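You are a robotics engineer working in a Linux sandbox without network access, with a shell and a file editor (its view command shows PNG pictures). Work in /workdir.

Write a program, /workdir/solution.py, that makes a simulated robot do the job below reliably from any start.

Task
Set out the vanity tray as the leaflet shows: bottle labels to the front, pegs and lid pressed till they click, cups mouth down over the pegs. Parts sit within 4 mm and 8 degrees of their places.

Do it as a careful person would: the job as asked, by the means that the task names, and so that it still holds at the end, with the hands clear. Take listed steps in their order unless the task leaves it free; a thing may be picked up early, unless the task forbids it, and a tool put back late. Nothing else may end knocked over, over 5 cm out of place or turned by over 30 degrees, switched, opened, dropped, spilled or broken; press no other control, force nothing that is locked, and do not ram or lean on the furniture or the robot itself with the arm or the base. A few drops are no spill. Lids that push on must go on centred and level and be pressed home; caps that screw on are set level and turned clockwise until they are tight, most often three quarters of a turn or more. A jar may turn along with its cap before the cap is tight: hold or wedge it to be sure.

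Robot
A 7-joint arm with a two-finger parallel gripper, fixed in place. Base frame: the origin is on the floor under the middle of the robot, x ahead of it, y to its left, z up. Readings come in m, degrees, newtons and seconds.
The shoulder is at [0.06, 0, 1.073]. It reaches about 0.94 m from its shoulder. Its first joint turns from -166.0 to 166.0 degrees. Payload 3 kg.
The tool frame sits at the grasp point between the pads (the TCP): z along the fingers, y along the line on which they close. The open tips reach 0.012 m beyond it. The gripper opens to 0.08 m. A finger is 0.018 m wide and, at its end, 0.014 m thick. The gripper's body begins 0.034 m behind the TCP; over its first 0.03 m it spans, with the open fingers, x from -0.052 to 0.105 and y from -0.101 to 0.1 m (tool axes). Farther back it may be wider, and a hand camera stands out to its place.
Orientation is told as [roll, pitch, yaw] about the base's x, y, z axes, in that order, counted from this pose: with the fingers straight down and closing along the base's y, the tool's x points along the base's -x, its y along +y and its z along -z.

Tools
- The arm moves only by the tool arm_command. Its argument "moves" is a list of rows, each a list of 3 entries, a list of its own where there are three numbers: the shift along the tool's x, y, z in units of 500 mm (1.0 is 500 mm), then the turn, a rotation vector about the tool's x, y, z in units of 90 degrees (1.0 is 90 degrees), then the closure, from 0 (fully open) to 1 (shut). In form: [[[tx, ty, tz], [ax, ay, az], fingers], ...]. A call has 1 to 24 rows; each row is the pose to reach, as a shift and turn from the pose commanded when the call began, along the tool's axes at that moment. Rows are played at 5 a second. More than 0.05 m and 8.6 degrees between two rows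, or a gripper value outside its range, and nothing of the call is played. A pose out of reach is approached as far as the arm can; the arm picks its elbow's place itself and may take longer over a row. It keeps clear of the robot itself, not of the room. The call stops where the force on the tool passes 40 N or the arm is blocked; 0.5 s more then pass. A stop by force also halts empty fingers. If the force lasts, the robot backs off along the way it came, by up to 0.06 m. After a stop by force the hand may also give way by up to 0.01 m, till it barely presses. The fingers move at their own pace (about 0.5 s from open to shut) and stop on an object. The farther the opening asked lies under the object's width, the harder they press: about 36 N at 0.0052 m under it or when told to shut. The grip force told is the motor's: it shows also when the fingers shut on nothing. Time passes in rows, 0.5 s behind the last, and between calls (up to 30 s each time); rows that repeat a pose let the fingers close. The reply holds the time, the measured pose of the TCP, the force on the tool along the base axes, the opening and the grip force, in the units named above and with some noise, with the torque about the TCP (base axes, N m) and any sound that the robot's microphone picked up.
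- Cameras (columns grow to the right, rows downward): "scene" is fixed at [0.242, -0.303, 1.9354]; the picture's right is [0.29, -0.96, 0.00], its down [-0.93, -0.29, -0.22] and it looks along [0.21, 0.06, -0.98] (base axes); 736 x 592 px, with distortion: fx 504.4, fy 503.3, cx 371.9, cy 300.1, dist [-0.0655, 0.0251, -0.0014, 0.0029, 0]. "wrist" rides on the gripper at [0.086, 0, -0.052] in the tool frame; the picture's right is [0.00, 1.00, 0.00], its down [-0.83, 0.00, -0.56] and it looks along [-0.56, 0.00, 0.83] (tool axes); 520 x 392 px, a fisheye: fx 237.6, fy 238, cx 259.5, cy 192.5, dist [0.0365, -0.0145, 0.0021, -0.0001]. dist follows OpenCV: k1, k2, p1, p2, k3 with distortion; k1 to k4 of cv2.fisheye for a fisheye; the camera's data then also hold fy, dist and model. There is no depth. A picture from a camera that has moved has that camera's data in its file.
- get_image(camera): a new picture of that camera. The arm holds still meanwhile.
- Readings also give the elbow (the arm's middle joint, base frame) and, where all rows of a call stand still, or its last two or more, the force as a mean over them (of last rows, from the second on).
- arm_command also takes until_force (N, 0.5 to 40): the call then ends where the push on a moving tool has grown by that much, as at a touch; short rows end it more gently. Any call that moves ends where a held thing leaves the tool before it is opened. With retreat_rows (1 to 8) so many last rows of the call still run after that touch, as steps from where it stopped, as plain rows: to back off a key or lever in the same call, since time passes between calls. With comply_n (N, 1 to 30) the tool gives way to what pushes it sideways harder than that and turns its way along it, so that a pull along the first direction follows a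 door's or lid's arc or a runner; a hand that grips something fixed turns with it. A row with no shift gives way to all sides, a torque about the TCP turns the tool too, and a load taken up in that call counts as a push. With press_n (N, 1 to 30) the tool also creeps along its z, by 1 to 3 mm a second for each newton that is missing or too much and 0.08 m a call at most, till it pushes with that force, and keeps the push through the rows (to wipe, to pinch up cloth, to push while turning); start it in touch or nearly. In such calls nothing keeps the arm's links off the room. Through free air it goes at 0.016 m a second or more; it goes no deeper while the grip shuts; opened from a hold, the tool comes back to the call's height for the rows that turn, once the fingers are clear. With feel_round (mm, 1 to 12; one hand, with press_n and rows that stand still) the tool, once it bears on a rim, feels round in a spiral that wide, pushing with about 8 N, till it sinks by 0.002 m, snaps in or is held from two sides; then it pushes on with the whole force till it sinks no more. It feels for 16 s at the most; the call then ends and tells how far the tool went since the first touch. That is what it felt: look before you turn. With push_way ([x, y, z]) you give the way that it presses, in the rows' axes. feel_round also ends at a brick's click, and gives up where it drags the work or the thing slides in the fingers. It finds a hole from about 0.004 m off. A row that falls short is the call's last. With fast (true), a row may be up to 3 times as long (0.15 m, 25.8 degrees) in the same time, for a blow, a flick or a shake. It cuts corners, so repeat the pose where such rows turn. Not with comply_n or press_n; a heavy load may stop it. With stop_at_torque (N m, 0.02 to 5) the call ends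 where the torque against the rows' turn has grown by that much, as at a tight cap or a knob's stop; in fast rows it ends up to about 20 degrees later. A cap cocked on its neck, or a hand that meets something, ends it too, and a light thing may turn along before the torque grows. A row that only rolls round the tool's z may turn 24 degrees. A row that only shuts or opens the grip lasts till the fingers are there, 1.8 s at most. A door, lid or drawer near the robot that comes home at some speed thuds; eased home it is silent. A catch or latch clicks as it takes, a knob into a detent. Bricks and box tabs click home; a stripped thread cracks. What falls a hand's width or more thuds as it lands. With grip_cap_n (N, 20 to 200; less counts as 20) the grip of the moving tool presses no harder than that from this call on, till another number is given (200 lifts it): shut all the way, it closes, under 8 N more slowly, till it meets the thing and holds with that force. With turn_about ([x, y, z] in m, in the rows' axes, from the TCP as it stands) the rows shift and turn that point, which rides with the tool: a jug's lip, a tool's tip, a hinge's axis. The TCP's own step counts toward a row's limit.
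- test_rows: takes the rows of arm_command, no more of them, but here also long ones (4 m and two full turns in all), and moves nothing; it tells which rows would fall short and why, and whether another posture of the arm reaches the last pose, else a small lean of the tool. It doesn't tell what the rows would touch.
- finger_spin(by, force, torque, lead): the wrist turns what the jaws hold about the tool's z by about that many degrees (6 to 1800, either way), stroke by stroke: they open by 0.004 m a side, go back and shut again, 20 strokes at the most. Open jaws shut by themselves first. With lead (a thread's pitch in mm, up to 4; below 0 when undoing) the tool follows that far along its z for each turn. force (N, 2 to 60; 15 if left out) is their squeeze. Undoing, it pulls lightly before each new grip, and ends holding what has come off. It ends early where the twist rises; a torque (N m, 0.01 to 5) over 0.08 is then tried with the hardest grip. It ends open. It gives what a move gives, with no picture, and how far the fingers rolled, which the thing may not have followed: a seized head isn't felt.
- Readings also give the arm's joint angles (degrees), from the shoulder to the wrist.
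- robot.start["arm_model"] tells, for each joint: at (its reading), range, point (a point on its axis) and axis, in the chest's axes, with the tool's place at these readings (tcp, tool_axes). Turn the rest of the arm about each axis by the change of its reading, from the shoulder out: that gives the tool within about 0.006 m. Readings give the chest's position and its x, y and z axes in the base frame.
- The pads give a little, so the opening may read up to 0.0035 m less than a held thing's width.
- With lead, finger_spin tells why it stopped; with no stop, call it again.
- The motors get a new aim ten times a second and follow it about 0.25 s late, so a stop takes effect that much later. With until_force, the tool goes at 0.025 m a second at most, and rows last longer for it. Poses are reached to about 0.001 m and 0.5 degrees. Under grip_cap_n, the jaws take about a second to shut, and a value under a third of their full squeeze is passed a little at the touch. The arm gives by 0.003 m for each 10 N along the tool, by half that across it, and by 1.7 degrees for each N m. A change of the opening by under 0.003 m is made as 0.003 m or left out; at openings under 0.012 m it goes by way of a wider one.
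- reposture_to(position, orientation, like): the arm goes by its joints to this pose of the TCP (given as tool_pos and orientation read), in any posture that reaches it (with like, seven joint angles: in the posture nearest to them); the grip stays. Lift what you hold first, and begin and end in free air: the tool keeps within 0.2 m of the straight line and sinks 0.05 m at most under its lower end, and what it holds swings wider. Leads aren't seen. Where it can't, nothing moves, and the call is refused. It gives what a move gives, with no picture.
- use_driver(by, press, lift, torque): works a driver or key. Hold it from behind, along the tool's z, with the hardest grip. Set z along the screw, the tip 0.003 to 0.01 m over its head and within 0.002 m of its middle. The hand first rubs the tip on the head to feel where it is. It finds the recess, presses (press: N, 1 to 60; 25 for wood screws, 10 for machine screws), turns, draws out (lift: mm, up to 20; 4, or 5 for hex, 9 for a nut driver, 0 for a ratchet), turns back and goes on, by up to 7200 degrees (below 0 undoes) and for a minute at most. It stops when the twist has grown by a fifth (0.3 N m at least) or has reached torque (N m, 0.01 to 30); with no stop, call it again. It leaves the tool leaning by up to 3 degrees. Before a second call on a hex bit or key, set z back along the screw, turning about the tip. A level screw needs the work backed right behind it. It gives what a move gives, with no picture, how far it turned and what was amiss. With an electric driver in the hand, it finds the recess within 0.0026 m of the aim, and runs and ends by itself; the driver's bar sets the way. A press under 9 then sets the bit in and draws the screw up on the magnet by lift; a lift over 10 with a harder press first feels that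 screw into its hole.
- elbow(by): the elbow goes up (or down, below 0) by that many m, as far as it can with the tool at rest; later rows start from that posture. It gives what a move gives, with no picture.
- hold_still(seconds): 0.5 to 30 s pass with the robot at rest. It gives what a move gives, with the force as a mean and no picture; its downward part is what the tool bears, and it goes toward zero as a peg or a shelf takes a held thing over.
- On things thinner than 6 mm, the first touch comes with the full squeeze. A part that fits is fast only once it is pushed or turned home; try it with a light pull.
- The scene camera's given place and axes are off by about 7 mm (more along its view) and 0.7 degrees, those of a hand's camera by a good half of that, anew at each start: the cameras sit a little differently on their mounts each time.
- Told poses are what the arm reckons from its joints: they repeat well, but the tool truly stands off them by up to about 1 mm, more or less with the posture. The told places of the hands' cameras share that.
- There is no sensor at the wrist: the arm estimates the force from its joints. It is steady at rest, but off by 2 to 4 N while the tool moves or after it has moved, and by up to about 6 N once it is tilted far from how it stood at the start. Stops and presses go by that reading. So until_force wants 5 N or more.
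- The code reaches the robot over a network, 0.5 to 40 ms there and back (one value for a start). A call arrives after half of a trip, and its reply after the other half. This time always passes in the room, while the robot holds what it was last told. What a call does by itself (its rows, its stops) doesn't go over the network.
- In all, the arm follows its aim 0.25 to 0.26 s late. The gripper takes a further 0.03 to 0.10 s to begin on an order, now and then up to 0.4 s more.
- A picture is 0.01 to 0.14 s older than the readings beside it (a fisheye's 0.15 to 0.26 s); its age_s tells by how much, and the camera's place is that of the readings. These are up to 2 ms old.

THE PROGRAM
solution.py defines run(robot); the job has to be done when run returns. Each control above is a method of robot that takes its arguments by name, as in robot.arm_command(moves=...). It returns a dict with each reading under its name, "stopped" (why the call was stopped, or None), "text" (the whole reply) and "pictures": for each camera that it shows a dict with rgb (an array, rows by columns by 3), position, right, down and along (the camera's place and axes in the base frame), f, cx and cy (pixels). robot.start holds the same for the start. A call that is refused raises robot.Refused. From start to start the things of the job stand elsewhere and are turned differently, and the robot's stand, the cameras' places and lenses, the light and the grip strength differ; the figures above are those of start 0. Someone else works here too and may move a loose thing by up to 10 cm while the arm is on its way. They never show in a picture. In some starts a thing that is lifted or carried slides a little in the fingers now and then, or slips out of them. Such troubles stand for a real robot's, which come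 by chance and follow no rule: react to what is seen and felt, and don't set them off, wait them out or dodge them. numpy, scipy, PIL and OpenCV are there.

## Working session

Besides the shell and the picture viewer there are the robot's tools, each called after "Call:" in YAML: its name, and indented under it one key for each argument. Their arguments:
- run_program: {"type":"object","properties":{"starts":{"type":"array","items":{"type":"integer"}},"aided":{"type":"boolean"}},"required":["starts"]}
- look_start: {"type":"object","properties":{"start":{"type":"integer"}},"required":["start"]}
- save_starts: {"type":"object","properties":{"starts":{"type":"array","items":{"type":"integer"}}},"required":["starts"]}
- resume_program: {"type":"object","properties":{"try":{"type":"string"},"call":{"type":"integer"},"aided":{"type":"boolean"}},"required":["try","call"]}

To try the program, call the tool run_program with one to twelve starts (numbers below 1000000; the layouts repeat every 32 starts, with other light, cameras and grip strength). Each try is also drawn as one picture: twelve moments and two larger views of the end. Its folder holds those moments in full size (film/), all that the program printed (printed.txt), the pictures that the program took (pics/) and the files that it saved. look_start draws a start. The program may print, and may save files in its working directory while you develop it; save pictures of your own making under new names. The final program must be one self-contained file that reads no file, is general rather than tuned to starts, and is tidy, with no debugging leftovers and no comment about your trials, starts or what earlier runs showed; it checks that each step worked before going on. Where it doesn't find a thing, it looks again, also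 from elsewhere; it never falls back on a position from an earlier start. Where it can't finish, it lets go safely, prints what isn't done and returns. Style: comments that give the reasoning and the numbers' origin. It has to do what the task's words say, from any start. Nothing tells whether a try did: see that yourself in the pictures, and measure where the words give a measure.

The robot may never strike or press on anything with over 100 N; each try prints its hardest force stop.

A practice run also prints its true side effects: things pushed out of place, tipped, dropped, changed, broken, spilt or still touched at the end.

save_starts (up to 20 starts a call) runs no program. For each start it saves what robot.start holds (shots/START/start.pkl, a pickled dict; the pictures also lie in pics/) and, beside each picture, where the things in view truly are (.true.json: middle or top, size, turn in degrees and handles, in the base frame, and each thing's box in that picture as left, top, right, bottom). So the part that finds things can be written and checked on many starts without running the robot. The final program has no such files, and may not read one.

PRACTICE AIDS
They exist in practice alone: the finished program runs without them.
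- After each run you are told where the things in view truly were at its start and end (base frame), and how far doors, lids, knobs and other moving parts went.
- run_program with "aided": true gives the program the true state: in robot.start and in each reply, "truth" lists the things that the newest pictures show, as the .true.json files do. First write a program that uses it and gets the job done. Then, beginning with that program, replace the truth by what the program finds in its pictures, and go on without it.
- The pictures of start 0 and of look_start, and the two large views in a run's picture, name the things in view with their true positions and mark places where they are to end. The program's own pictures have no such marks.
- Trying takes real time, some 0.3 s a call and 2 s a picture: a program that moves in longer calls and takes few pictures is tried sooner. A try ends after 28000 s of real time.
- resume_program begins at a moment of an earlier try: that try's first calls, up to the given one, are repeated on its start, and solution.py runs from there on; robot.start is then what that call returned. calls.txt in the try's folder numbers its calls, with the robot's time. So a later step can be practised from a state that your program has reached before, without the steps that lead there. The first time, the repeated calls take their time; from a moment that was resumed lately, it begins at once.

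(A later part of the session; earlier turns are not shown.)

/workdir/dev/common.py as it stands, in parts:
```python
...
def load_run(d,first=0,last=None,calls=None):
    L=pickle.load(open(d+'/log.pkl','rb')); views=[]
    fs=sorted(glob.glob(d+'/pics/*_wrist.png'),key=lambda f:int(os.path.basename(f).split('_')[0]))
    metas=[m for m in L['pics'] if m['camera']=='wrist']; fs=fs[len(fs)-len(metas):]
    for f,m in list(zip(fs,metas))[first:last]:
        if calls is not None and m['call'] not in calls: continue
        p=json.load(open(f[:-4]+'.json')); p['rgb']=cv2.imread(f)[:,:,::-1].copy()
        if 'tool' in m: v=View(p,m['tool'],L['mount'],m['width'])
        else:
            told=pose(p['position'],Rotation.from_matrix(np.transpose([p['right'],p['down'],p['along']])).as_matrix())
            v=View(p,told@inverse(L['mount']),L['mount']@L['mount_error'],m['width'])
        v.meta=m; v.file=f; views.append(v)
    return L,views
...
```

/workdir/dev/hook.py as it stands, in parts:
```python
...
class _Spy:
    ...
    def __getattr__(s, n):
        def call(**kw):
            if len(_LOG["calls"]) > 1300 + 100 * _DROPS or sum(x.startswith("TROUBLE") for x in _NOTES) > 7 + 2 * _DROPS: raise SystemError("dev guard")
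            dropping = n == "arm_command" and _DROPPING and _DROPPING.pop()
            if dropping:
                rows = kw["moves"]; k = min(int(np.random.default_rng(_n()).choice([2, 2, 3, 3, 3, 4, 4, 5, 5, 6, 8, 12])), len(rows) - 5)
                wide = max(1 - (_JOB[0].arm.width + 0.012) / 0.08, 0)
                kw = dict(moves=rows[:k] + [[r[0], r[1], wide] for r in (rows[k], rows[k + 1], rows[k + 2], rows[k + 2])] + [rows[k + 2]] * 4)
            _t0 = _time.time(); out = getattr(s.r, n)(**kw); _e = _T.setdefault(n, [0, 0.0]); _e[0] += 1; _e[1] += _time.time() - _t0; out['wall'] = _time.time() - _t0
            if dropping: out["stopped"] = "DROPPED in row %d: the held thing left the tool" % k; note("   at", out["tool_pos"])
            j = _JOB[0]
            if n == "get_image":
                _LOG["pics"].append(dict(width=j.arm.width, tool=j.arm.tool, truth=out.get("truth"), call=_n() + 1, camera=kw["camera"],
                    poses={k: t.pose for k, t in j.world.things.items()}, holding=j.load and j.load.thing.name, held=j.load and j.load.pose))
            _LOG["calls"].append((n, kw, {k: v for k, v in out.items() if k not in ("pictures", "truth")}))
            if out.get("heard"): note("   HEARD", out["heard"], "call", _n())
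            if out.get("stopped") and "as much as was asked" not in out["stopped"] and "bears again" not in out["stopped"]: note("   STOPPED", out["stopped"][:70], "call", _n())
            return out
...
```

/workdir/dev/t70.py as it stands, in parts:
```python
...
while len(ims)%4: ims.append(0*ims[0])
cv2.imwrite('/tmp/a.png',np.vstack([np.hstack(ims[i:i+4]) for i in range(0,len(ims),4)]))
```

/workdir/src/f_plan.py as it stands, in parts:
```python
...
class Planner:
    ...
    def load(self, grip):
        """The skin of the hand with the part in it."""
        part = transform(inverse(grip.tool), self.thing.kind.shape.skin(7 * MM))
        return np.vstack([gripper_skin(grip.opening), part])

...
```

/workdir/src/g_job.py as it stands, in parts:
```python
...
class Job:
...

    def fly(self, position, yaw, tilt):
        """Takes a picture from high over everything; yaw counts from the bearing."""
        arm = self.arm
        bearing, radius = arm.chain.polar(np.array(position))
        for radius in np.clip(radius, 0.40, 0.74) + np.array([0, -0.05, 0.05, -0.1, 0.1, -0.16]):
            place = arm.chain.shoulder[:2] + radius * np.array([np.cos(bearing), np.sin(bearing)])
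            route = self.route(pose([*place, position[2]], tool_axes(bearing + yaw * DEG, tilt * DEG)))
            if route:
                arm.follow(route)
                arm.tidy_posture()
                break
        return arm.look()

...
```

```bash
cd /workdir && cat > dev/mf.py <<'EOF'
"""montage of a final-build run's pictures by call number: mf.py RUN call.. ; 'list' prints calls"""
import cv2,numpy as np,sys,glob,os,json
d=sys.argv[1]
calls=[int(l.split()[0]) for l in open(d+'/calls.txt') if 'get_image' in l]
fs=sorted(glob.glob(d+'/pics/*_wrist.png'),key=lambda f:int(os.path.basename(f).split('_')[0]))
fs=fs[len(fs)-len(calls):]
by=dict(zip(calls,fs))
if sys.argv[2]=='list':
    a,b=int(sys.argv[3]),int(sys.argv[4])
    for c,f in by.items():
        if a<=c<=b:
            j=json.load(open(f.replace('.png','.json'))); print(c,j['position'],j['along'])
    sys.exit()
ims=[]
for n in sys.argv[2:]:
    k=min(by,key=lambda c:abs(c-int(n)))
    im=cv2.imread(by[k]); im=np.clip(im*1.3,0,255).astype(np.uint8); cv2.putText(im,str(k),(5,20),0,0.7,(0,0,255),2); ims.append(im)
while len(ims)%3: ims.append(0*ims[0])
cv2.imwrite('/tmp/a.png',np.vstack([np.hstack(ims[i:i+3]) for i in range(0,len(ims),3)]))
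EOF
python3 dev/mf.py runs/044_start27 list 425 840
```

```text
426 [0.509, 0.1136, 1.0318] [-0.2557, 0.4959, -0.8299]
428 [0.5093, 0.1136, 0.9047] [-0.2542, 0.5016, -0.8268]
432 [0.5097, 0.1145, 0.8713] [-0.2601, 0.5047, -0.8232]
436 [0.509, 0.1544, 0.9316] [0.4034, 0.4031, -0.8215]
438 [0.5082, 0.1547, 0.9124] [0.4034, 0.403, -0.8215]
444 [0.5157, 0.1486, 0.9135] [0.3604, 0.4415, -0.8217]
447 [0.101, 0.3925, 1.0313] [0.3724, 0.4162, -0.8295]
449 [0.1004, 0.391, 0.9069] [0.3727, 0.4167, -0.8292]
453 [0.0994, 0.3955, 0.8708] [0.3911, 0.3954, -0.8312]
459 [0.5721, 0.2079, 0.927] [0.3928, -0.3939, -0.831]
461 [0.5718, 0.2077, 0.9068] [0.3928, -0.3941, -0.8308]
471 [0.5715, 0.2065, 0.9263] [0.3906, -0.3975, -0.8303]
473 [0.5712, 0.206, 0.9053] [0.3967, -0.3967, -0.8279]
491 [0.5716, 0.2071, 0.9263] [0.3918, -0.399, -0.8291]
493 [0.5717, 0.2071, 0.9064] [0.3921, -0.3989, -0.829]
515 [0.5707, 0.2069, 0.9264] [0.3954, -0.3973, -0.8281]
517 [0.5709, 0.2072, 0.9061] [0.3958, -0.3975, -0.8279]
527 [0.5707, 0.2069, 0.9271] [0.3948, -0.3966, -0.8288]
529 [0.5707, 0.2068, 0.9062] [0.3953, -0.3966, -0.8285]
539 [0.5709, 0.2068, 0.9264] [0.391, -0.3968, -0.8305]
541 [0.5718, 0.2074, 0.9069] [0.3881, -0.3999, -0.8304]
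551 [0.5711, 0.2062, 0.9268] [0.392, -0.3934, -0.8317]
553 [0.5713, 0.2063, 0.907] [0.3921, -0.3934, -0.8316]
563 [0.5712, 0.2066, 0.9266] [0.3948, -0.3941, -0.8299]
565 [0.5707, 0.2061, 0.9067] [0.3971, -0.3909, -0.8304]
583 [0.572, 0.2064, 0.9264] [0.3906, -0.4001, -0.8291]
585 [0.571, 0.2063, 0.9066] [0.3945, -0.3931, -0.8306]
597 [0.0991, 0.3965, 0.942] [0.3892, 0.3865, -0.8362]
599 [0.0987, 0.3964, 0.9214] [0.3891, 0.3864, -0.8362]
609 [0.0982, 0.3959, 0.941] [0.3898, 0.3928, -0.833]
611 [0.0993, 0.3959, 0.9215] [0.3889, 0.3887, -0.8352]
621 [0.0988, 0.396, 0.9422] [0.3877, 0.3868, -0.8367]
623 [0.0993, 0.3961, 0.9218] [0.3879, 0.3868, -0.8366]
633 [0.099, 0.3957, 0.942] [0.3868, 0.3872, -0.837]
635 [0.0984, 0.3955, 0.9204] [0.3905, 0.3944, -0.8318]
645 [0.0975, 0.3955, 0.9408] [0.3958, 0.3858, -0.8334]
647 [0.0982, 0.3959, 0.9216] [0.3891, 0.388, -0.8355]
661 [0.0988, 0.396, 0.9446] [0.3823, 0.3865, -0.8393]
663 [0.099, 0.3955, 0.9243] [0.3864, 0.3877, -0.8369]
673 [0.0977, 0.3963, 0.9441] [0.391, 0.3843, -0.8363]
675 [0.097, 0.3967, 0.9242] [0.3905, 0.3851, -0.8362]
685 [0.0979, 0.3964, 0.9439] [0.3884, 0.3852, -0.8372]
687 [0.098, 0.3966, 0.9242] [0.3888, 0.3856, -0.8367]
697 [0.098, 0.3958, 0.944] [0.3887, 0.3854, -0.8368]
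699 [0.0977, 0.3959, 0.9239] [0.391, 0.3899, -0.8337]
709 [0.0987, 0.3961, 0.9441] [0.3898, 0.3819, -0.8379]
711 [0.0991, 0.3953, 0.9237] [0.3893, 0.3892, -0.8348]
721 [0.098, 0.396, 0.944] [0.3896, 0.386, -0.8362]
723 [0.0979, 0.3959, 0.9241] [0.3899, 0.3865, -0.8358]
733 [0.0984, 0.3946, 0.9441] [0.3879, 0.3918, -0.8342]
735 [0.0987, 0.3954, 0.9234] [0.388, 0.3916, -0.8343]
753 [0.0977, 0.3957, 0.9436] [0.3905, 0.3856, -0.8359]
755 [0.0978, 0.3953, 0.9237] [0.39, 0.3915, -0.8335]
771 [0.1491, 0.3997, 1.1098] [0.0419, 0.205, -0.9779]
774 [0.1747, 0.5177, 1.1098] [-0.0424, -0.2073, -0.9773]
777 [0.2201, 0.4455, 1.1099] [-0.202, 0.0465, -0.9783]
780 [0.1025, 0.4721, 1.11] [0.2036, -0.0489, -0.9779]
782 [0.1548, 0.4486, 1.0719] [-0.04, -0.0178, -0.9991]
784 [0.1545, 0.4491, 0.9677] [-0.0403, -0.0178, -0.9991]
788 [0.154, 0.4476, 0.9112] [-0.0314, -0.0211, -0.9993]
793 [0.5667, 0.2109, 0.9149] [0.4777, -0.4746, -0.7393]
795 [0.5666, 0.211, 0.8941] [0.478, -0.4745, -0.7392]
805 [0.5667, 0.212, 0.9151] [0.4715, -0.4781, -0.7411]
807 [0.5674, 0.2118, 0.8949] [0.4722, -0.478, -0.7407]
817 [0.5658, 0.2118, 0.9144] [0.4791, -0.4796, -0.7351]
819 [0.5659, 0.2111, 0.8947] [0.4774, -0.4729, -0.7407]
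832 [0.5704, 0.2151, 0.9039] [0.4567, -0.4932, -0.7403]
834 [0.3961, 0.3033, 1.0695] [0.3597, 0.3244, -0.8748]
836 [0.561, 0.1496, 1.0695] [0.4732, 0.1396, -0.8698]
```

```bash
cd /workdir && python3 dev/mf.py runs/044_start27 447 449 453 459 461 473 517 585 599 784 795 832
```

```text
(no output)
```

View /tmp/a.png

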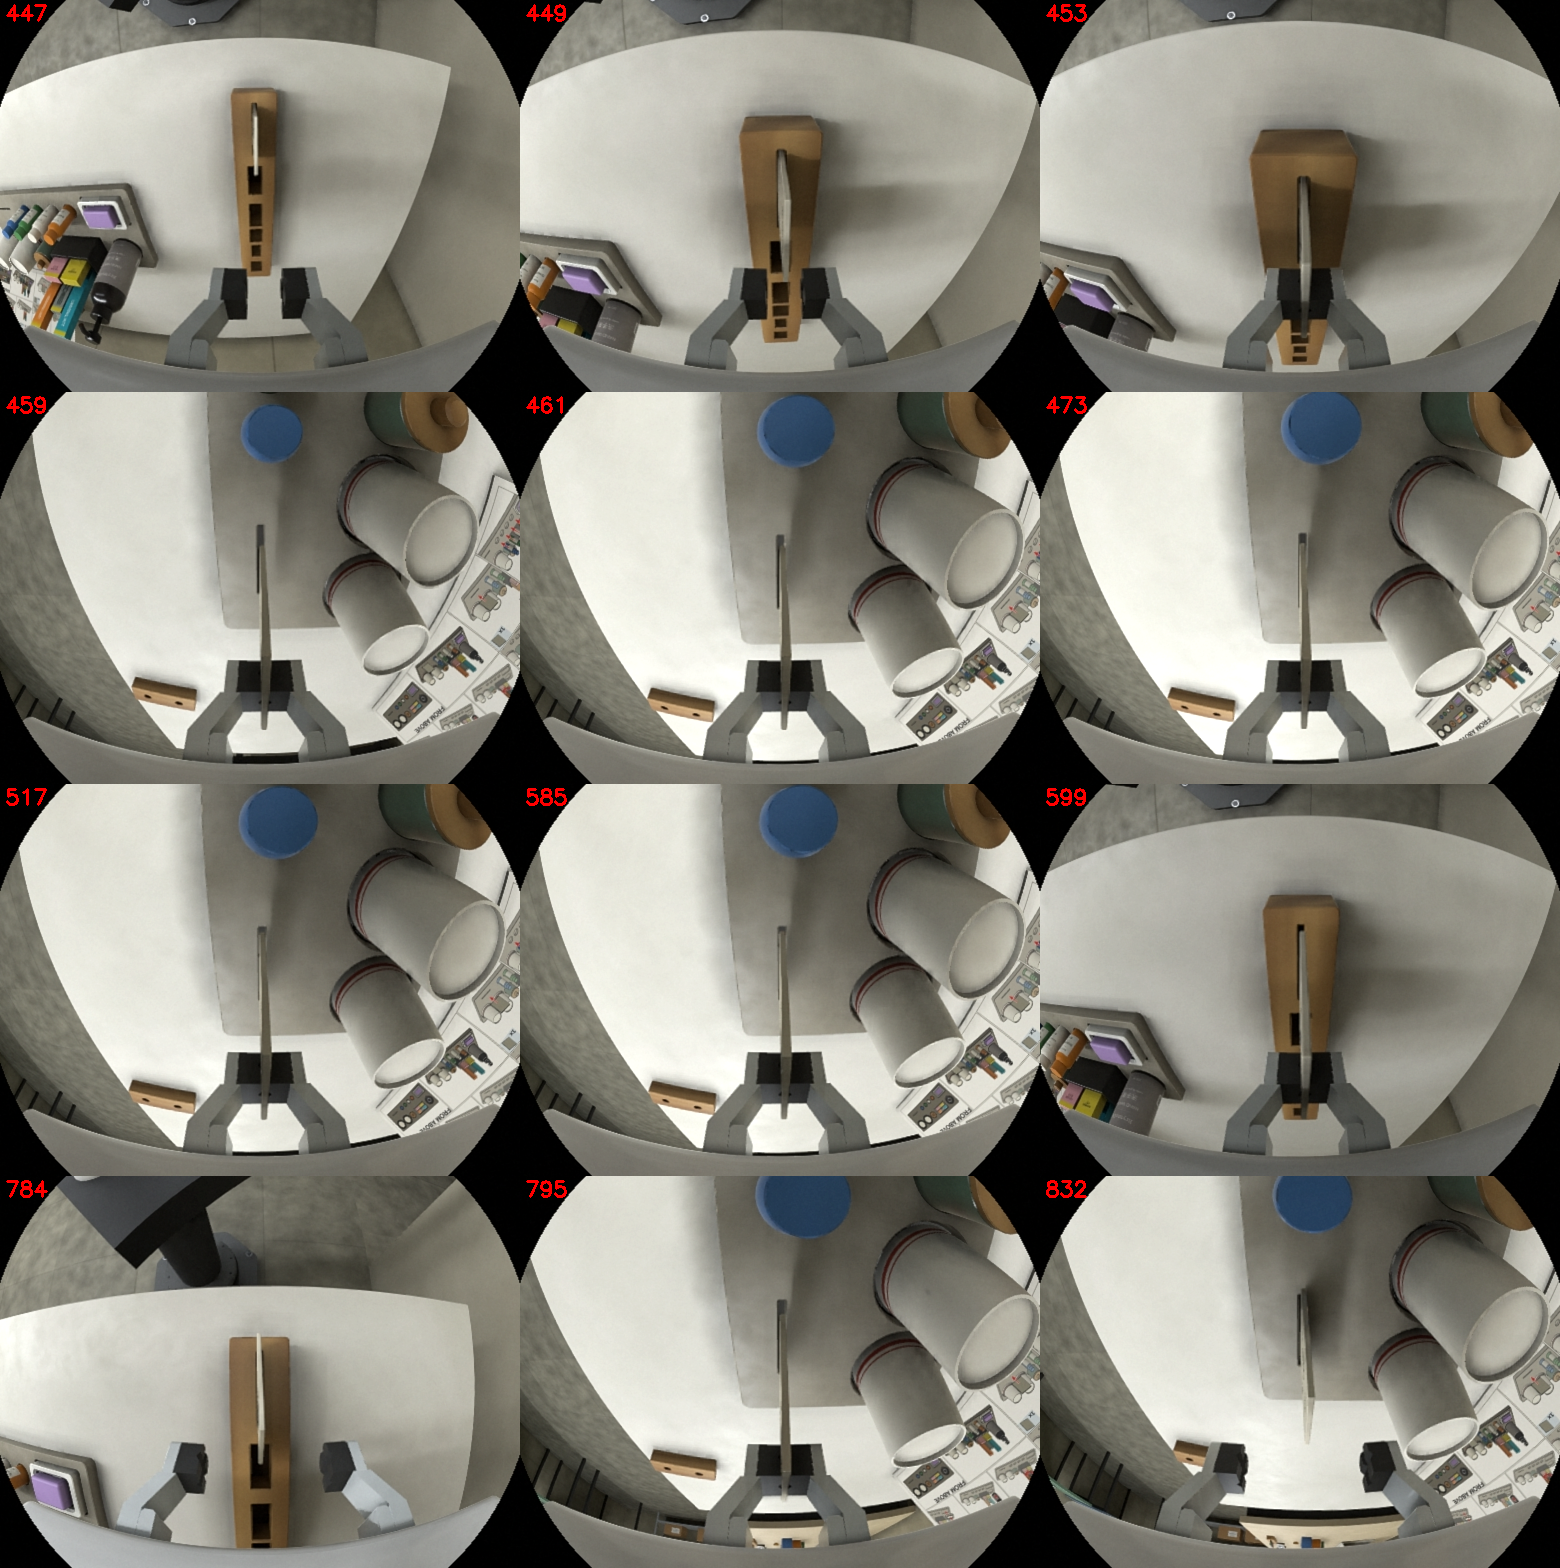

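```bash
cd /workdir && python3 - <<'EOF'
import cv2,numpy as np,glob,os
def last(d,k):
    fs=sorted(glob.glob(d+'/pics/*_wrist.png'),key=lambda f:int(os.path.basename(f).split('_')[0])); return cv2.imread(fs[k])
ims=[cv2.resize(np.clip(last('runs/044_start%d'%s,-1)[80:200,150:300]*1.3,0,255).astype(np.uint8),None,fx=3.4,fy=3.4,interpolation=cv2.INTER_CUBIC) for s in (27,26,31)]
cv2.imwrite('/tmp/b.png',np.hstack(ims))
EOF
python3 dev/mf.py runs/044_start25 list 30 520 | awk '{printf "%s %s%s%s | ", $1,$2,$3,$4} END {print ""}'; grep -n "SIGN\b" src/*.py
```

```text
32 [0.5998,0.0296,1.1508] | 35 [0.6735,-0.0957,1.151] | 37 [0.8104,-0.0793,1.0044] | 39 [0.8124,-0.0792,0.8724] | 43 [0.8116,-0.0783,0.8345] | 49 [0.6298,0.2095,1.1088] | 53 [0.7899,0.2694,1.1087] | 56 [0.7534,0.1902,1.1104] | 60 [0.7118,0.3042,1.1097] | 64 [0.8472,0.1686,1.0613] | 66 [0.8473,0.1687,0.8817] | 70 [0.8471,0.1697,0.8513] | 75 [0.65,0.2218,1.1093] | 79 [0.8107,0.2814,1.1095] | 82 [0.7743,0.2034,1.109] | 86 [0.7324,0.317,1.1093] | 88 [0.7005,0.2294,1.0186] | 90 [0.7006,0.2297,0.8419] | 94 [0.7029,0.2297,0.808] | 98 [0.5308,0.5625,0.8226] | 100 [0.5304,0.5617,0.8026] | 106 [0.5295,0.5632,0.8064] | 111 [0.7193,0.4548,0.9917] | 113 [0.7183,0.4558,0.7994] | 115 [0.7147,0.4579,0.9913] | 117 [0.7148,0.4578,0.7996] | 121 [0.7147,0.4586,0.7678] | 126 [0.7226,0.2354,0.9427] | 128 [0.7213,0.2347,0.9216] | 135 [0.7204,0.2337,0.9405] | 137 [0.7198,0.2335,0.9197] | 148 [0.7149,0.4577,0.8119] | 150 [0.7157,0.4575,0.7915] | 159 [0.7141,0.4593,0.8014] | 163 [0.7177,0.4596,0.9978] | 165 [0.7185,0.4586,0.8073] | 169 [0.7157,0.4575,0.7727] | 174 [0.724,0.2376,0.943] | 176 [0.7236,0.238,0.9224] | 183 [0.7251,0.2387,0.9442] | 185 [0.7249,0.2387,0.9242] | 191 [0.7156,0.4573,0.8129] | 193 [0.7161,0.458,0.7931] | 199 [0.7169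,0.4571,0.8091] | 205 [0.5508,0.553,1.0366] | 207 [0.5509,0.553,0.8463] | 211 [0.5539,0.5533,0.8106] | 216 [0.6874,0.464,0.8431] | 218 [0.687,0.4647,0.8232] | 224 [0.687,0.4646,0.837] | 228 [0.554,0.5415,1.0303] | 230 [0.554,0.5426,0.8365] | 234 [0.5571,0.5387,0.804] | 237 [0.5551,0.5413,0.8429] | 239 [0.5552,0.5415,0.8225] | 246 [0.556,0.5412,0.8365] | 250 [0.7136,0.4464,1.0314] | 252 [0.7134,0.4496,0.8362] | 256 [0.7114,0.4506,0.804] | 259 [0.7151,0.4483,0.8432] | 261 [0.7147,0.4479,0.8225] | 267 [0.7162,0.4493,0.8338] | 271 [0.5556,0.5426,1.0303] | 273 [0.5548,0.5429,0.8361] | 277 [0.5576,0.5411,0.8044] | 280 [0.5555,0.5425,0.8426] | 282 [0.5557,0.543,0.8221] | 288 [0.5551,0.5426,0.8361] | 290 [0.5567,0.5432,1.0307] | 292 [0.5562,0.5428,0.8371] | 296 [0.557,0.5421,0.8045] | 299 [0.5554,0.5412,0.8429] | 301 [0.5564,0.5405,0.8224] | 307 [0.556,0.5413,0.8357] | 309 [0.5563,0.5416,1.0308] | 311 [0.5565,0.5422,0.8371] | 315 [0.556,0.5419,0.8037] | 318 [0.5554,0.5407,0.8422] | 320 [0.556,0.5414,0.8217] | 326 [0.5559,0.5423,0.8365] | 328 [0.5559,0.5427,1.0309] | 330 [0.5556,0.542,0.8363] | 337 [0.5326,0.417,1.1097] | 342 [0.6591,0.5317,1.1101] | 345 [0.6547,0.4468,1.1084] | 349 [0.5725,0.5375,1.1095] | 352 [0.8413,-0.066,1.1279] | 354 [0.8371,0.1057,1.1286] | 357 [0.6298,0.4976,1.1297] | 359 [0.4581,0.6586,1.1284] | 362 [0.1829,0.4776,1.1199] | 364 [0.302,0.3208,1.1196] | 367 [0.6116,0.0727,1.1219] | 369 [0.696,-0.0542,1.1203] | 371 [0.7879,-0.0278,1.018] | 373 [0.7876,-0.029,0.885] | 377 [0.788,-0.0291,0.8474] | 381 [0.7256,0.1246,0.882] | 383 [0.7252,0.1247,0.8626] | 391 [0.7299,0.1309,0.8741] | 394 [0.7309,0.0643,1.0303] | 396 [0.7318,0.0638,0.9061] | 403 [0.7308,0.0632,0.8557] | 406 [0.7315,0.2533,0.9605] | 408 [0.7308,0.2543,0.9412] | 416 [0.7305,0.2529,0.9169] | 418 [0.5711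,0.0235,1.0306] | 420 [0.5712,0.0243,0.8756] | 424 [0.5713,0.0242,0.8407] | 427 [0.5978,0.2981,0.8999] | 429 [0.5985,0.2979,0.8798] | 435 [0.5979,0.2994,0.8854] | 437 [0.6376,-0.0066,1.0308] | 439 [0.6374,-0.0063,0.8487] | 443 [0.6369,-0.0057,0.8177] | 446 [0.6255,0.3592,0.9149] | 448 [0.625,0.3591,0.895] | 457 [0.6238,0.3591,0.9078] | 461 [0.7112,0.2437,1.1272] | 465 [0.6594,0.3515,1.1275] | 469 [0.4431,0.4085,1.042] | 471 [0.442,0.4093,0.8964] | 475 [0.4427,0.4098,0.8588] | 479 [0.6723,0.3108,0.9197] | 481 [0.6726,0.3099,0.8993] | 488 [0.6727,0.313,0.9055] | 490 [0.1232,0.5579,1.0308] | 492 [0.1225,0.5565,0.9198] | 496 [0.124,0.556,0.8822] | 500 [0.5293,0.4371,0.9946] | 502 [0.529,0.4369,0.9735] | 509 [0.5322,0.4347,0.9348] | 514 [0.5313,0.5675,0.9621] | 516 [0.5307,0.5683,0.8846] | 520 [0.5323,0.5724,0.8184] | 
src/c_parts.py:206:SIGN = Kind(sign_shape(), 180, along_x(79.2, -18, 0, 18), [Hold(3, 62, ACROSS), Hold(3, 69, ACROSS, cost=3)],
src/c_parts.py:285:        Thing("sign", SIGN, (0.03, -0.09, -0.15), ("rack", -112, 5), on_tray(*SLOT))]}
src/d_find.py:129:    yield [kind.resting()] * (kind is not SIGN)
src/d_find.py:133:        yield [kind.resting(*lie, level) for lie in kind.lies + ((0, 0),) * (kind is not SIGN) for level in levels]
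src/d_find.py:139:               ] + [kind.resting(90, 90 + roll) for roll in (-20, 20) if kind is SIGN]
src/d_find.py:254:    if kind is not SIGN or not place.host:
src/d_find.py:263:    if kind is SIGN and place.host:
src/d_find.py:367:        if kind is SIGN and lean_of(T) < 20 * DEG:
src/d_find.py:500:            if kind is SIGN:
src/f_plan.py:208:            if bite > (-2.5 if kind is SIGN else 3) * MM:
src/g_job.py:287:        if thing.kind is SIGN and thing.host:   # edge on it shows little; its slot tells more
src/g_job.py:319:        self.descend(tool, feel=3 * MM * (kind is SIGN and lying(thing.pose)))
src/g_job.py:519:        self.release(self.prop() if thing.kind is SIGN and place.host else place.pose)
```

View /tmp/b.png

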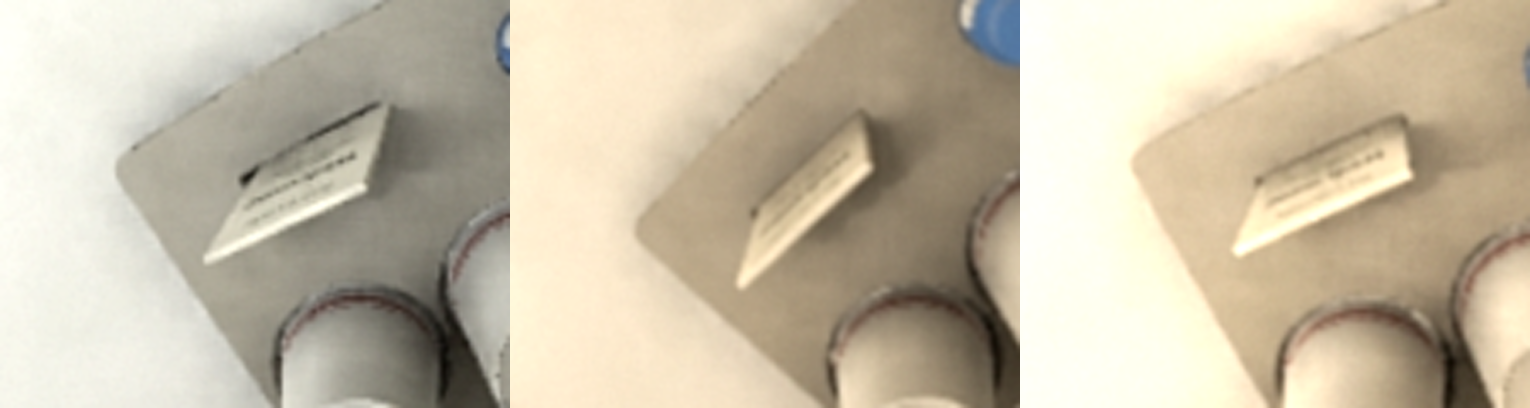

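```bash
cd /workdir && sed -n 225,541p src/d_find.py; sed -n 200,212p src/c_parts.py; grep -n "def sign_shape" -A12 src/c_parts.py; grep -n "SLOT" src/*.py
```

```text
    # Blank wall shows up to 0.012 of ink. Print fades into that between 0.6 and 0.3 pixels to the
    # millimetre, so in such a picture it tells little if there is none to be seen.
    legible, misfit = np.clip(view.focal[0] * MM * facing.max() / distance / 0.3 - 1, 0, 1), 0
    for level, half_width in bottle.lines:
        line = grey_closing(ink[:, np.abs(LABEL_LEVELS - level) < 2.6].max(1), 5, mode="wrap")
        seen, wanted = np.clip((line - 0.012) / 0.02, 0, 1), label_band(half_width - 2)
        misfit += (seen * (1 - wanted) + legible * wanted * (1 - seen)) @ weight
    return misfit


def label_turn(bottle, sightings, others):
    """The label's turn from close by, in (view, bottle's pose) pairs; None if its print does not show."""
    expected = sum(label_band(half_width)[..., None] * np.exp(-0.5 * ((LABEL_LEVELS - level) / 1.5) ** 2)
                   for level, half_width in bottle.lines)[..., 5:-7].reshape(len(ROUND_ABOUT), -1)
    match = 0
    for view, T in sightings:
        _, ink, facing = unrolled(T, view, others)
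        ink = ink[:, 5:-7]      # without the paper's edges
        weight = np.repeat(np.clip(facing / max(facing.max(), 0.3) - 0.4, 0, 0.25), ink.shape[1]) + 1e-9
        weight /= weight.sum()
        seen, wanted = ink.ravel() - ink.ravel() @ weight, expected - (expected @ weight)[:, None]
        match += wanted @ (weight * seen) / np.sqrt((wanted ** 2 @ weight + 1e-3) * (seen ** 2 @ weight + 1e-6))
    # A label that faces the camera correlates by 0.6 to 0.9, a bare wall by under 0.3.
    return wrap(ROUND_ABOUT[match.argmax()]) if match.max() > 0.5 * len(sightings) else None


def swayed(kind, place):
    """The poses that the sign can have in a slot, from tipped against one side to the other.
    It is so thin that a fit which starts over a degree off takes one of its faces for the other."""
    if kind is not SIGN or not place.host:
        return []
    most = 1.7 * MM / place.depth       # its play, over the slot's depth
    return [place.pose @ stepped([0, tip * place.depth / 2, 0, tip, 0, 0])
            for tip in np.linspace(-most, most, 2 * int(most / DEG) + 1)]


def caught(kind, place):
    """The poses in which a part can come to rest at its place without being properly in."""
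    if kind is SIGN and place.host:
        # It can stick with one corner in its slot, which is 62 mm long, and its edge on the slot's end.
        cocked, (forward, *_, back) = [], swayed(kind, place)
        for side, slope in product((-1, 1), np.radians(range(12, 44, 6))):
            inside = min(place.depth / np.sin(slope), 62 * MM * np.cos(slope))
            cocked.append(pose((side * 31 * MM, 0, place.depth), rotation((0, -side * slope, 0)))
                          @ pose((side * (30 * MM - inside), 0, 0)))
        return [T @ turn for T in (forward, back) for turn in cocked]
    half = kind.shape.corners()[:, :2].max(0)
    if half.min() < 15 * MM or not 0 < place.depth < 12 * MM:
        return []           # a slim part would fall either in or over
    poses = []
    for way in np.array([(1, 0, 0), (-1, 0, 0), (0, 1, 0), (0, -1, 0)]):    # the side that is up on the rim
        reach = half @ np.abs(way[:2])
        tipped = pose(-reach * way, rotation(np.cross(way, UP) * np.arcsin(place.depth / (2 * reach))))
        poses.append(place.pose @ tipped @ pose((reach + 2.5 * MM) * way))
    return poses


def least(misfit):
    """The index of the best turn. Where several fit alike, as on a side not yet seen, the middle one."""
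    return (gaussian_filter1d(misfit, 1, mode="wrap") + 0.02 * gaussian_filter1d(misfit, 20, mode="wrap")).argmin()


@dataclass
class Sighting:
    pose: np.ndarray = None
    rating: float = 0
    host: Thing = None      # what the thing seems to stand in


def likeliest(*sightings):
    return max(sightings, key=lambda sighting: sighting.rating, default=Sighting())


class World:
    """What is known of where things are."""

    def __init__(self):
        self.things = make_things()
        self.tray = self.things["tray"]
        self.counter = COUNTER
        self.extent = None      # the part of the counter on which things were found
        self.carried = None

    def standing(self, *but):
        return [thing for thing in self.things.values()
                if thing.pose is not None and thing is not self.carried and thing not in but]

    def obstacles(self, *but):
        return [(thing.kind.shape, thing.pose) for thing in self.standing(*but)]

    def terrain(self, *but):
        return Terrain(self.obstacles(*but), self.counter)

    def put(self, thing, T):
        """Sets a thing's pose, and with it those of all that stands in it."""
        for other in self.contents(thing):
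            self.put(other, T @ inverse(thing.pose) @ other.pose)
        thing.pose = T

    def seats(self, thing):
        host, *place = thing.seat
        return [Place(upright(*np.array(place) * MM, turn * DEG), self.things[host], thing.depth * MM)
                for turn in thing.turns]

    def ready_for(self, thing):
        """Whether what the part goes into, or over, is in place."""
        needed = self.things[thing.covers or thing.seat[0]]
        return needed is self.tray or needed.seated

    def check_seat(self, thing):
        """Notes whether the part is where it belongs, by somewhat less than the task allows."""
        def sits_in(seat):
            turn = lean_of(thing.pose) if len(thing.turns) > 2 else gap(thing.pose, seat.pose)[1]
            return gap(thing.pose, seat.pose)[0] < room and lean_of(thing.pose) < 6 * DEG and turn < 7 * DEG

        room = 2.6 * MM if thing.kind is SOAP else 3.5 * MM     # only the soap's seat lets it stray too far
        thing.seated = (bool(thing.seat) and self.ready_for(thing) and (thing.clicked or not thing.clicks)
                        and any(map(sits_in, self.seats(thing))))
        if thing.seated:
            thing.host = self.things[thing.seat[0]]

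    def contents(self, thing):
        return [other for other in self.things.values() if other.host is thing]

    def forget(self, thing):
        thing.pose = None
        for each in [thing] + self.contents(thing):
            each.host, each.seated = None, False

    def refine(self, thing, T, views, doubt=3 * MM, free=False):
        """Fits a resting thing that is within about doubt of T: its pose and a rating from 0 to 1.
        If free, its height and lean are as doubtful as its place."""
        kind, others = thing.kind, self.obstacles(thing)
        corners = transform(T, kind.shape.corners())
        middle = (corners.min(0) + corners.max(0)) / 2
        views = sorted((view for view in views if view.project(corners)[1].any()),
                       key=lambda view: np.linalg.norm(view.eye - middle))[:7]
        if not views:
            return T, 0.0
        reach = np.clip(1.5 * doubt * views[0].focal[0] / np.linalg.norm(views[0].eye - middle), 3, 14)
        size = np.linalg.norm(corners[:, :2] - middle[:2], axis=1).max()
        turn = doubt / size if kind.period or lean_of(T) > 10 * DEG else 0
        if kind is SIGN and lean_of(T) < 20 * DEG:
            turn = 0.2 * DEG    # its slot tells its turn better than its own edges do
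        # The slim things that come in holders have play there, and may lean.
        height, lean = 0.5 * MM, 1.5 * DEG if thing.home or lean_of(T) > 2 * DEG else 0
        if free:
            height, lean = doubt, 5 * DEG
        elif abs(lean_of(T) - 90 * DEG) < 0.1 * DEG:    # it lies flat on something level
            height, lean = 0.1 * MM, 0
        glints = kind is PEG and lying(T)   # its highlight runs all along it, and upsets its colour too
        outlines = [view.yellowness for view in views] if glints else views
        T, fit = fit_pose(kind.shape, T, outlines, [doubt, doubt, height, lean, lean, turn],
                          np.rint(np.geomspace(reach, 2, 4 + 3 * free)), others)
        colour = colour_match(thing.colour, kind.colour_points(T), views, others) if thing.colour else 1
        return T, fit.support * colour ** (0.5 if glints else 1) * min(fit.count / 30, 1)

    def realign(self, host, views):
        """Measures anew, from close by, what a part is about to be set into."""
        start, doubt = host.pose, 1.5 * MM
        if host.seated:     # what it holds may hide it, but it has little play in its pocket
            self.realign(host.host, views)
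            start, doubt = min((seat.pose for seat in self.seats(host)), key=lambda T: gap(T, host.pose)[1]), 0.7 * MM
        self.put(host, self.refine(host, start, views, doubt)[0])
        note("  host", host.name, 1000 * (host.pose[:3, 3] - start[:3, 3]))

    def vacant(self, thing, T):
        """Whether no other thing is known to be where this one would be."""
        inner = transform(T, thing.kind.shape.corners().mean(0)[None])
        return not any(shape.hides(transform(inverse(at), inner + MM), transform(inverse(at), inner), 0)[0]
                       for shape, at in self.obstacles(thing, *self.contents(thing)))

    def best(self, thing, guesses, views, doubt=3 * MM, free=False):
        rated = [self.refine(thing, T, views, doubt, free) for T in guesses]
        return max(rated, key=lambda pair: pair[1], default=(None, 0.0))

    def remeasure(self, thing, views, doubt=3 * MM):
        """Fits a thing that should be where it was."""
        sways = [T for place in self.places(thing) if place.host is thing.host for T in swayed(thing.kind, place)]
        return self.best(thing, [thing.pose] + sways, views, 0.5 * MM if sways else doubt)

    def pinpoint(self, thing, views):
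        """Fits a thing that may be some millimetres off. One wide search can take an edge for the
        next, so narrow ones start from all round as well."""
        T, rating = self.remeasure(thing, views)
        if thing.host and thing.kind is not SOAP:       # it has little play there
            return T, rating
        guesses = [thing.pose] + [shifted(thing.pose, way) for way in circle(3 * MM, 0, sides=6)]
        other, rival = self.best(thing, guesses, views, 1.5 * MM)
        return (other, rival) if rival > rating + 0.05 else (T, rating)

    def missing(self, things, view):
        """Those of these things whose places the picture shows well, but not them."""
        gone = []
        for thing in things:
            others = self.obstacles(thing)
            core = thing.kind.colour_points(thing.pose)
            if (len(core) and np.linalg.norm(core.mean(0) - view.eye) < 0.33 and view.clear(core, others).mean() > 0.7
                    and len(view.visible_edges(thing.kind.shape, thing.pose, others)[0]) >= 30):
                rating = self.remeasure(thing, [view])[1]
                if rating < 0.25: note(f"   review {thing.name} {rating:.2f} at {np.linalg.norm(core.mean(0) - view.eye):.2f}", _n())
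                if rating < GONE:
                    gone.append(thing)
        return gone

    def home(self, thing):
        holder, x, z = thing.home
        return Place(pose((x * MM, 0, z * MM)), self.things[holder], 0.03)

    def places(self, thing):
        """What a part can stand in, as far as that has been found: its holder, and its seat."""
        places = ([self.home(thing)] if thing.home else []) + (self.seats(thing)[:1] if thing.seat else [])
        return [place for place in places if place.host.pose is not None]

    def search_for(self, thing, search, groups=4):
        """The likeliest pose on the patch. The odder a pose, the more it has to show."""
        kind, doubt = thing.kind, 1.2 * search.cell

        def sighting(guess, oddness, free=False):
            T, rating = self.refine(thing, guess, search.views, doubt, free)
            return Sighting(T, rating * (1 if search.terrain.bears(kind, T) else 0.7) - oddness)

        best, guesses = Sighting(), []
        for oddness, rests in zip(0.03 * np.arange(groups), ways_to_rest(kind)):
            new = [T for T in search.candidates(thing, 12, rests) if self.vacant(thing, T)][:8]
            found = likeliest(*(sighting(T, oddness) for T in new))
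            if new and lying(found.pose):   # its slope hardly shows from above, but what it lies on tells it
                found = likeliest(found, sighting(search.terrain.settled(kind, found.pose), min(oddness, 0.03)))
            note(f"   search {thing.name} {oddness:.2f} {len(rests)} {found.rating:.2f}")
            best = likeliest(best, found)
            if best.rating > PLAIN and not lying(best.pose):
                return best
            if new:
                guesses += [found.pose] + (new[:6] if lying(found.pose) else leanings(kind, found.pose))
        if groups > 3 and kind.holds:   # it may be propped on a rim, or lean on another part
            found = likeliest(*(sighting(T, 0.1, free=True) for T in guesses))
            note(f"   search free {found.rating:.2f}")
            best = likeliest(best, found)
        return best

    def search_round(self, thing, near, views):
        """Seeks a thing within 14 cm of this pose."""
        kind = thing.kind
        size = np.linalg.norm(kind.shape.corners()[:, :2], axis=1).max()
        cell = np.clip(size / 25, 2.5 * MM, 5 * MM)
        there = Sighting(*self.refine(thing, near, views, 1.2 * cell))
        note(f"   relocate {thing.name} there {there.rating:.2f}")
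        if thing.host:
            still = Sighting(*self.remeasure(thing, views), thing.host)
            if still.rating > max(there.rating - 0.1, SURE) and gap(still.pose, thing.pose)[0] < 4 * MM:
                return still
        patch = (0.28 + max(2 * size, kind.length),) * 2
        others = self.obstacles(thing, *self.contents(thing))
        search = Search(views, upright(*kind.middle(near)[:2], self.counter), patch, cell, others)
        options = [self.search_for(thing, search)]
        if search.terrain.bears(kind, there.pose):
            options.append(Sighting(there.pose, there.rating - 0.03 * lying(near)))
        # It may have fallen back into its holder, or into its seat.
        for place in self.places(thing):
            if gap(place.pose, near)[0] < 0.14:
                T, rating = self.best(thing, [place.pose] + swayed(kind, place) + caught(kind, place), views, 1.5 * MM)
                options.append(Sighting(T, rating + 0.03, place.host))
        return likeliest(*options)

    def whole_counter(self, views, *but):
        return Search(views, self.tray.pose @ pose((0, 0.03, 0)), (1.36, 0.66), 2.5 * MM, self.obstacles(*but))

    def accept(self, thing, sighting, views):
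        """Takes a sighting for true, and settles what the thing's form leaves open."""
        T, last, kind = sighting.pose, thing.pose, thing.kind
        if kind is CADDY:
            rolled = cells_first(T, views, self.obstacles(thing))
            T = T if rolled is T else self.best(thing, kind.doubles(rolled), views, 6 * MM, free=True)[0]
        elif lying(T):
            T = top_first(kind, T, views, self.obstacles(thing))
            if kind is SIGN:
                thing.turns = (0, 180)      # its faces are printed alike
        if last is not None and not lying(last) and not lying(T):
            # Of the turns that look alike, the nearest: what stands in the thing has not changed sides.
            turn = yaw_of(T) - yaw_of(last)
            T = T @ upright(0, 0, 0, (wrap(turn, kind.period * DEG) if kind.period else 0) - turn)
        if last is None or gap(T, last)[0] > 4 * MM:
            thing.seated, thing.clicked, thing.label = False, False, 0
        thing.host = sighting.host
        self.put(thing, T)
        self.read_label(thing, views)

    def read_label(self, thing, views):
        """Adds these pictures to what is known of a bottle's label, and turns its pose to match."""
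        if thing.kind is BOTTLE and not thing.seated and not lying(thing.pose):
            misfit = thing.label + sum(label_misfit(thing, view, self.obstacles(thing)) for view in views)
            thing.label = np.roll(misfit, -least(misfit))
            thing.pose = thing.pose @ upright(0, 0, 0, ROUND_ABOUT[least(misfit)])

    def take_stock(self, views):
        """Finds the things that have no pose yet, standing as they were handed out."""
        def settle(thing, sighting):
            if sighting.rating < 0.3: note("found", thing.name, round(sighting.rating, 2))
            if sighting.rating > FOUND:
                self.accept(thing, sighting, views)

        leaflet = self.things["leaflet"]
        if leaflet.pose is None:    # it stands behind the tray, facing the front
            search = Search(views, self.tray.pose @ pose((0.1, 0.25, 0)), (1.0, 0.4), 5 * MM, self.obstacles())
            settle(leaflet, Sighting(*self.best(leaflet, search.candidates(leaflet, 3, turn=35 * DEG), views, 8 * MM)))
        # White things show faintly on the white counter, so they are sought once the rest is masked.
        for white in (False, True):
            search = self.whole_counter(views)
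            for thing in self.things.values():
                if thing.pose is None and thing is not leaflet and (thing.colour == WHITE) == white:
                    home = thing.home and self.home(thing)
                    if home and home.host.pose is not None:
                        sways = swayed(thing.kind, home)
                        T, rating = self.best(thing, sways or [home.pose], views, 0.5 * MM if sways else 2 * MM)
                        settle(thing, Sighting(T, rating, home.host))
                    if thing.pose is None:
                        settle(thing, self.search_for(thing, search, groups=1))
             Hold(34, 12.5, ACROSS, slack=15, cost=3)])
# A bottle is seated with the camera before its label, so that the label's way can be measured.
BOTTLE = Kind(turned([(14, 0), (14, 63), (10.4, 67), (10.4, 83.5)], [(13.9, 1.5), (10, 83.5)]), 0, round_z(3, 82),
              [Hold(20, 68, (90,), spare=4), Hold(20, 68, (75, 105), spare=4, cost=0.5),
               Hold(20, 68, (60, 120), spare=4, cost=2), Hold(20, 68, final=False)],
              lies=ON_SIDE, waists=(76, 54, 34, 14), flanks=(76, 70, 12))
SIGN = Kind(sign_shape(), 180, along_x(79.2, -18, 0, 18), [Hold(3, 62, ACROSS), Hold(3, 69, ACROSS, cost=3)],
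            wobble=np.inf, lies=((90, 90),), waists=(72, 56, 20))


@dataclass(eq=False)
class Thing:
    name: str
76:def sign_shape():
77-    shape = Shape().box(59.2, 3, 79.6, foot=0.4)    # its rounded edges make it look smaller than it is
78-    for x in (-30, 30):     # seen edge on, as it is in the hand, only its ends tell where it is
79-        for z in (0, 80):
80-            shape.line((x, -1.5, z), (x, 1.5, z), spare=0.9, spacing=0.7)
81-    return shape
82-
83-
84-def dish_shape():
85-    shape = Shape().rounded_box(82, 56.2, 22.4, (3.1, 6.5, 1.7), spacing=3)
86-    shape.outline(rectangle(67.6, 45.4, 22.4), spare=5).outline(rectangle(61, 38.5, 14.6), spare=4)
87-    return shape.solid(rectangle(61.5, 39, DISH_FLOOR), rectangle(71, 49, 26), cut=True)
88-
src/c_parts.py:14:BACK_ROW, FRONT_ROW, SLOT = 40.1, -49.7, (144.1, -54.6)
src/c_parts.py:30:                                (62, 4.7, *SLOT)]:
src/c_parts.py:285:        Thing("sign", SIGN, (0.03, -0.09, -0.15), ("rack", -112, 5), on_tray(*SLOT))]}
```

```bash
cd /workdir && python3 dev/mf.py runs/044_start25 43 66 70 90 94 100 117 128 137 169 176 185 && cp /tmp/a.png /tmp/c.png
```

```text
(no output)
```

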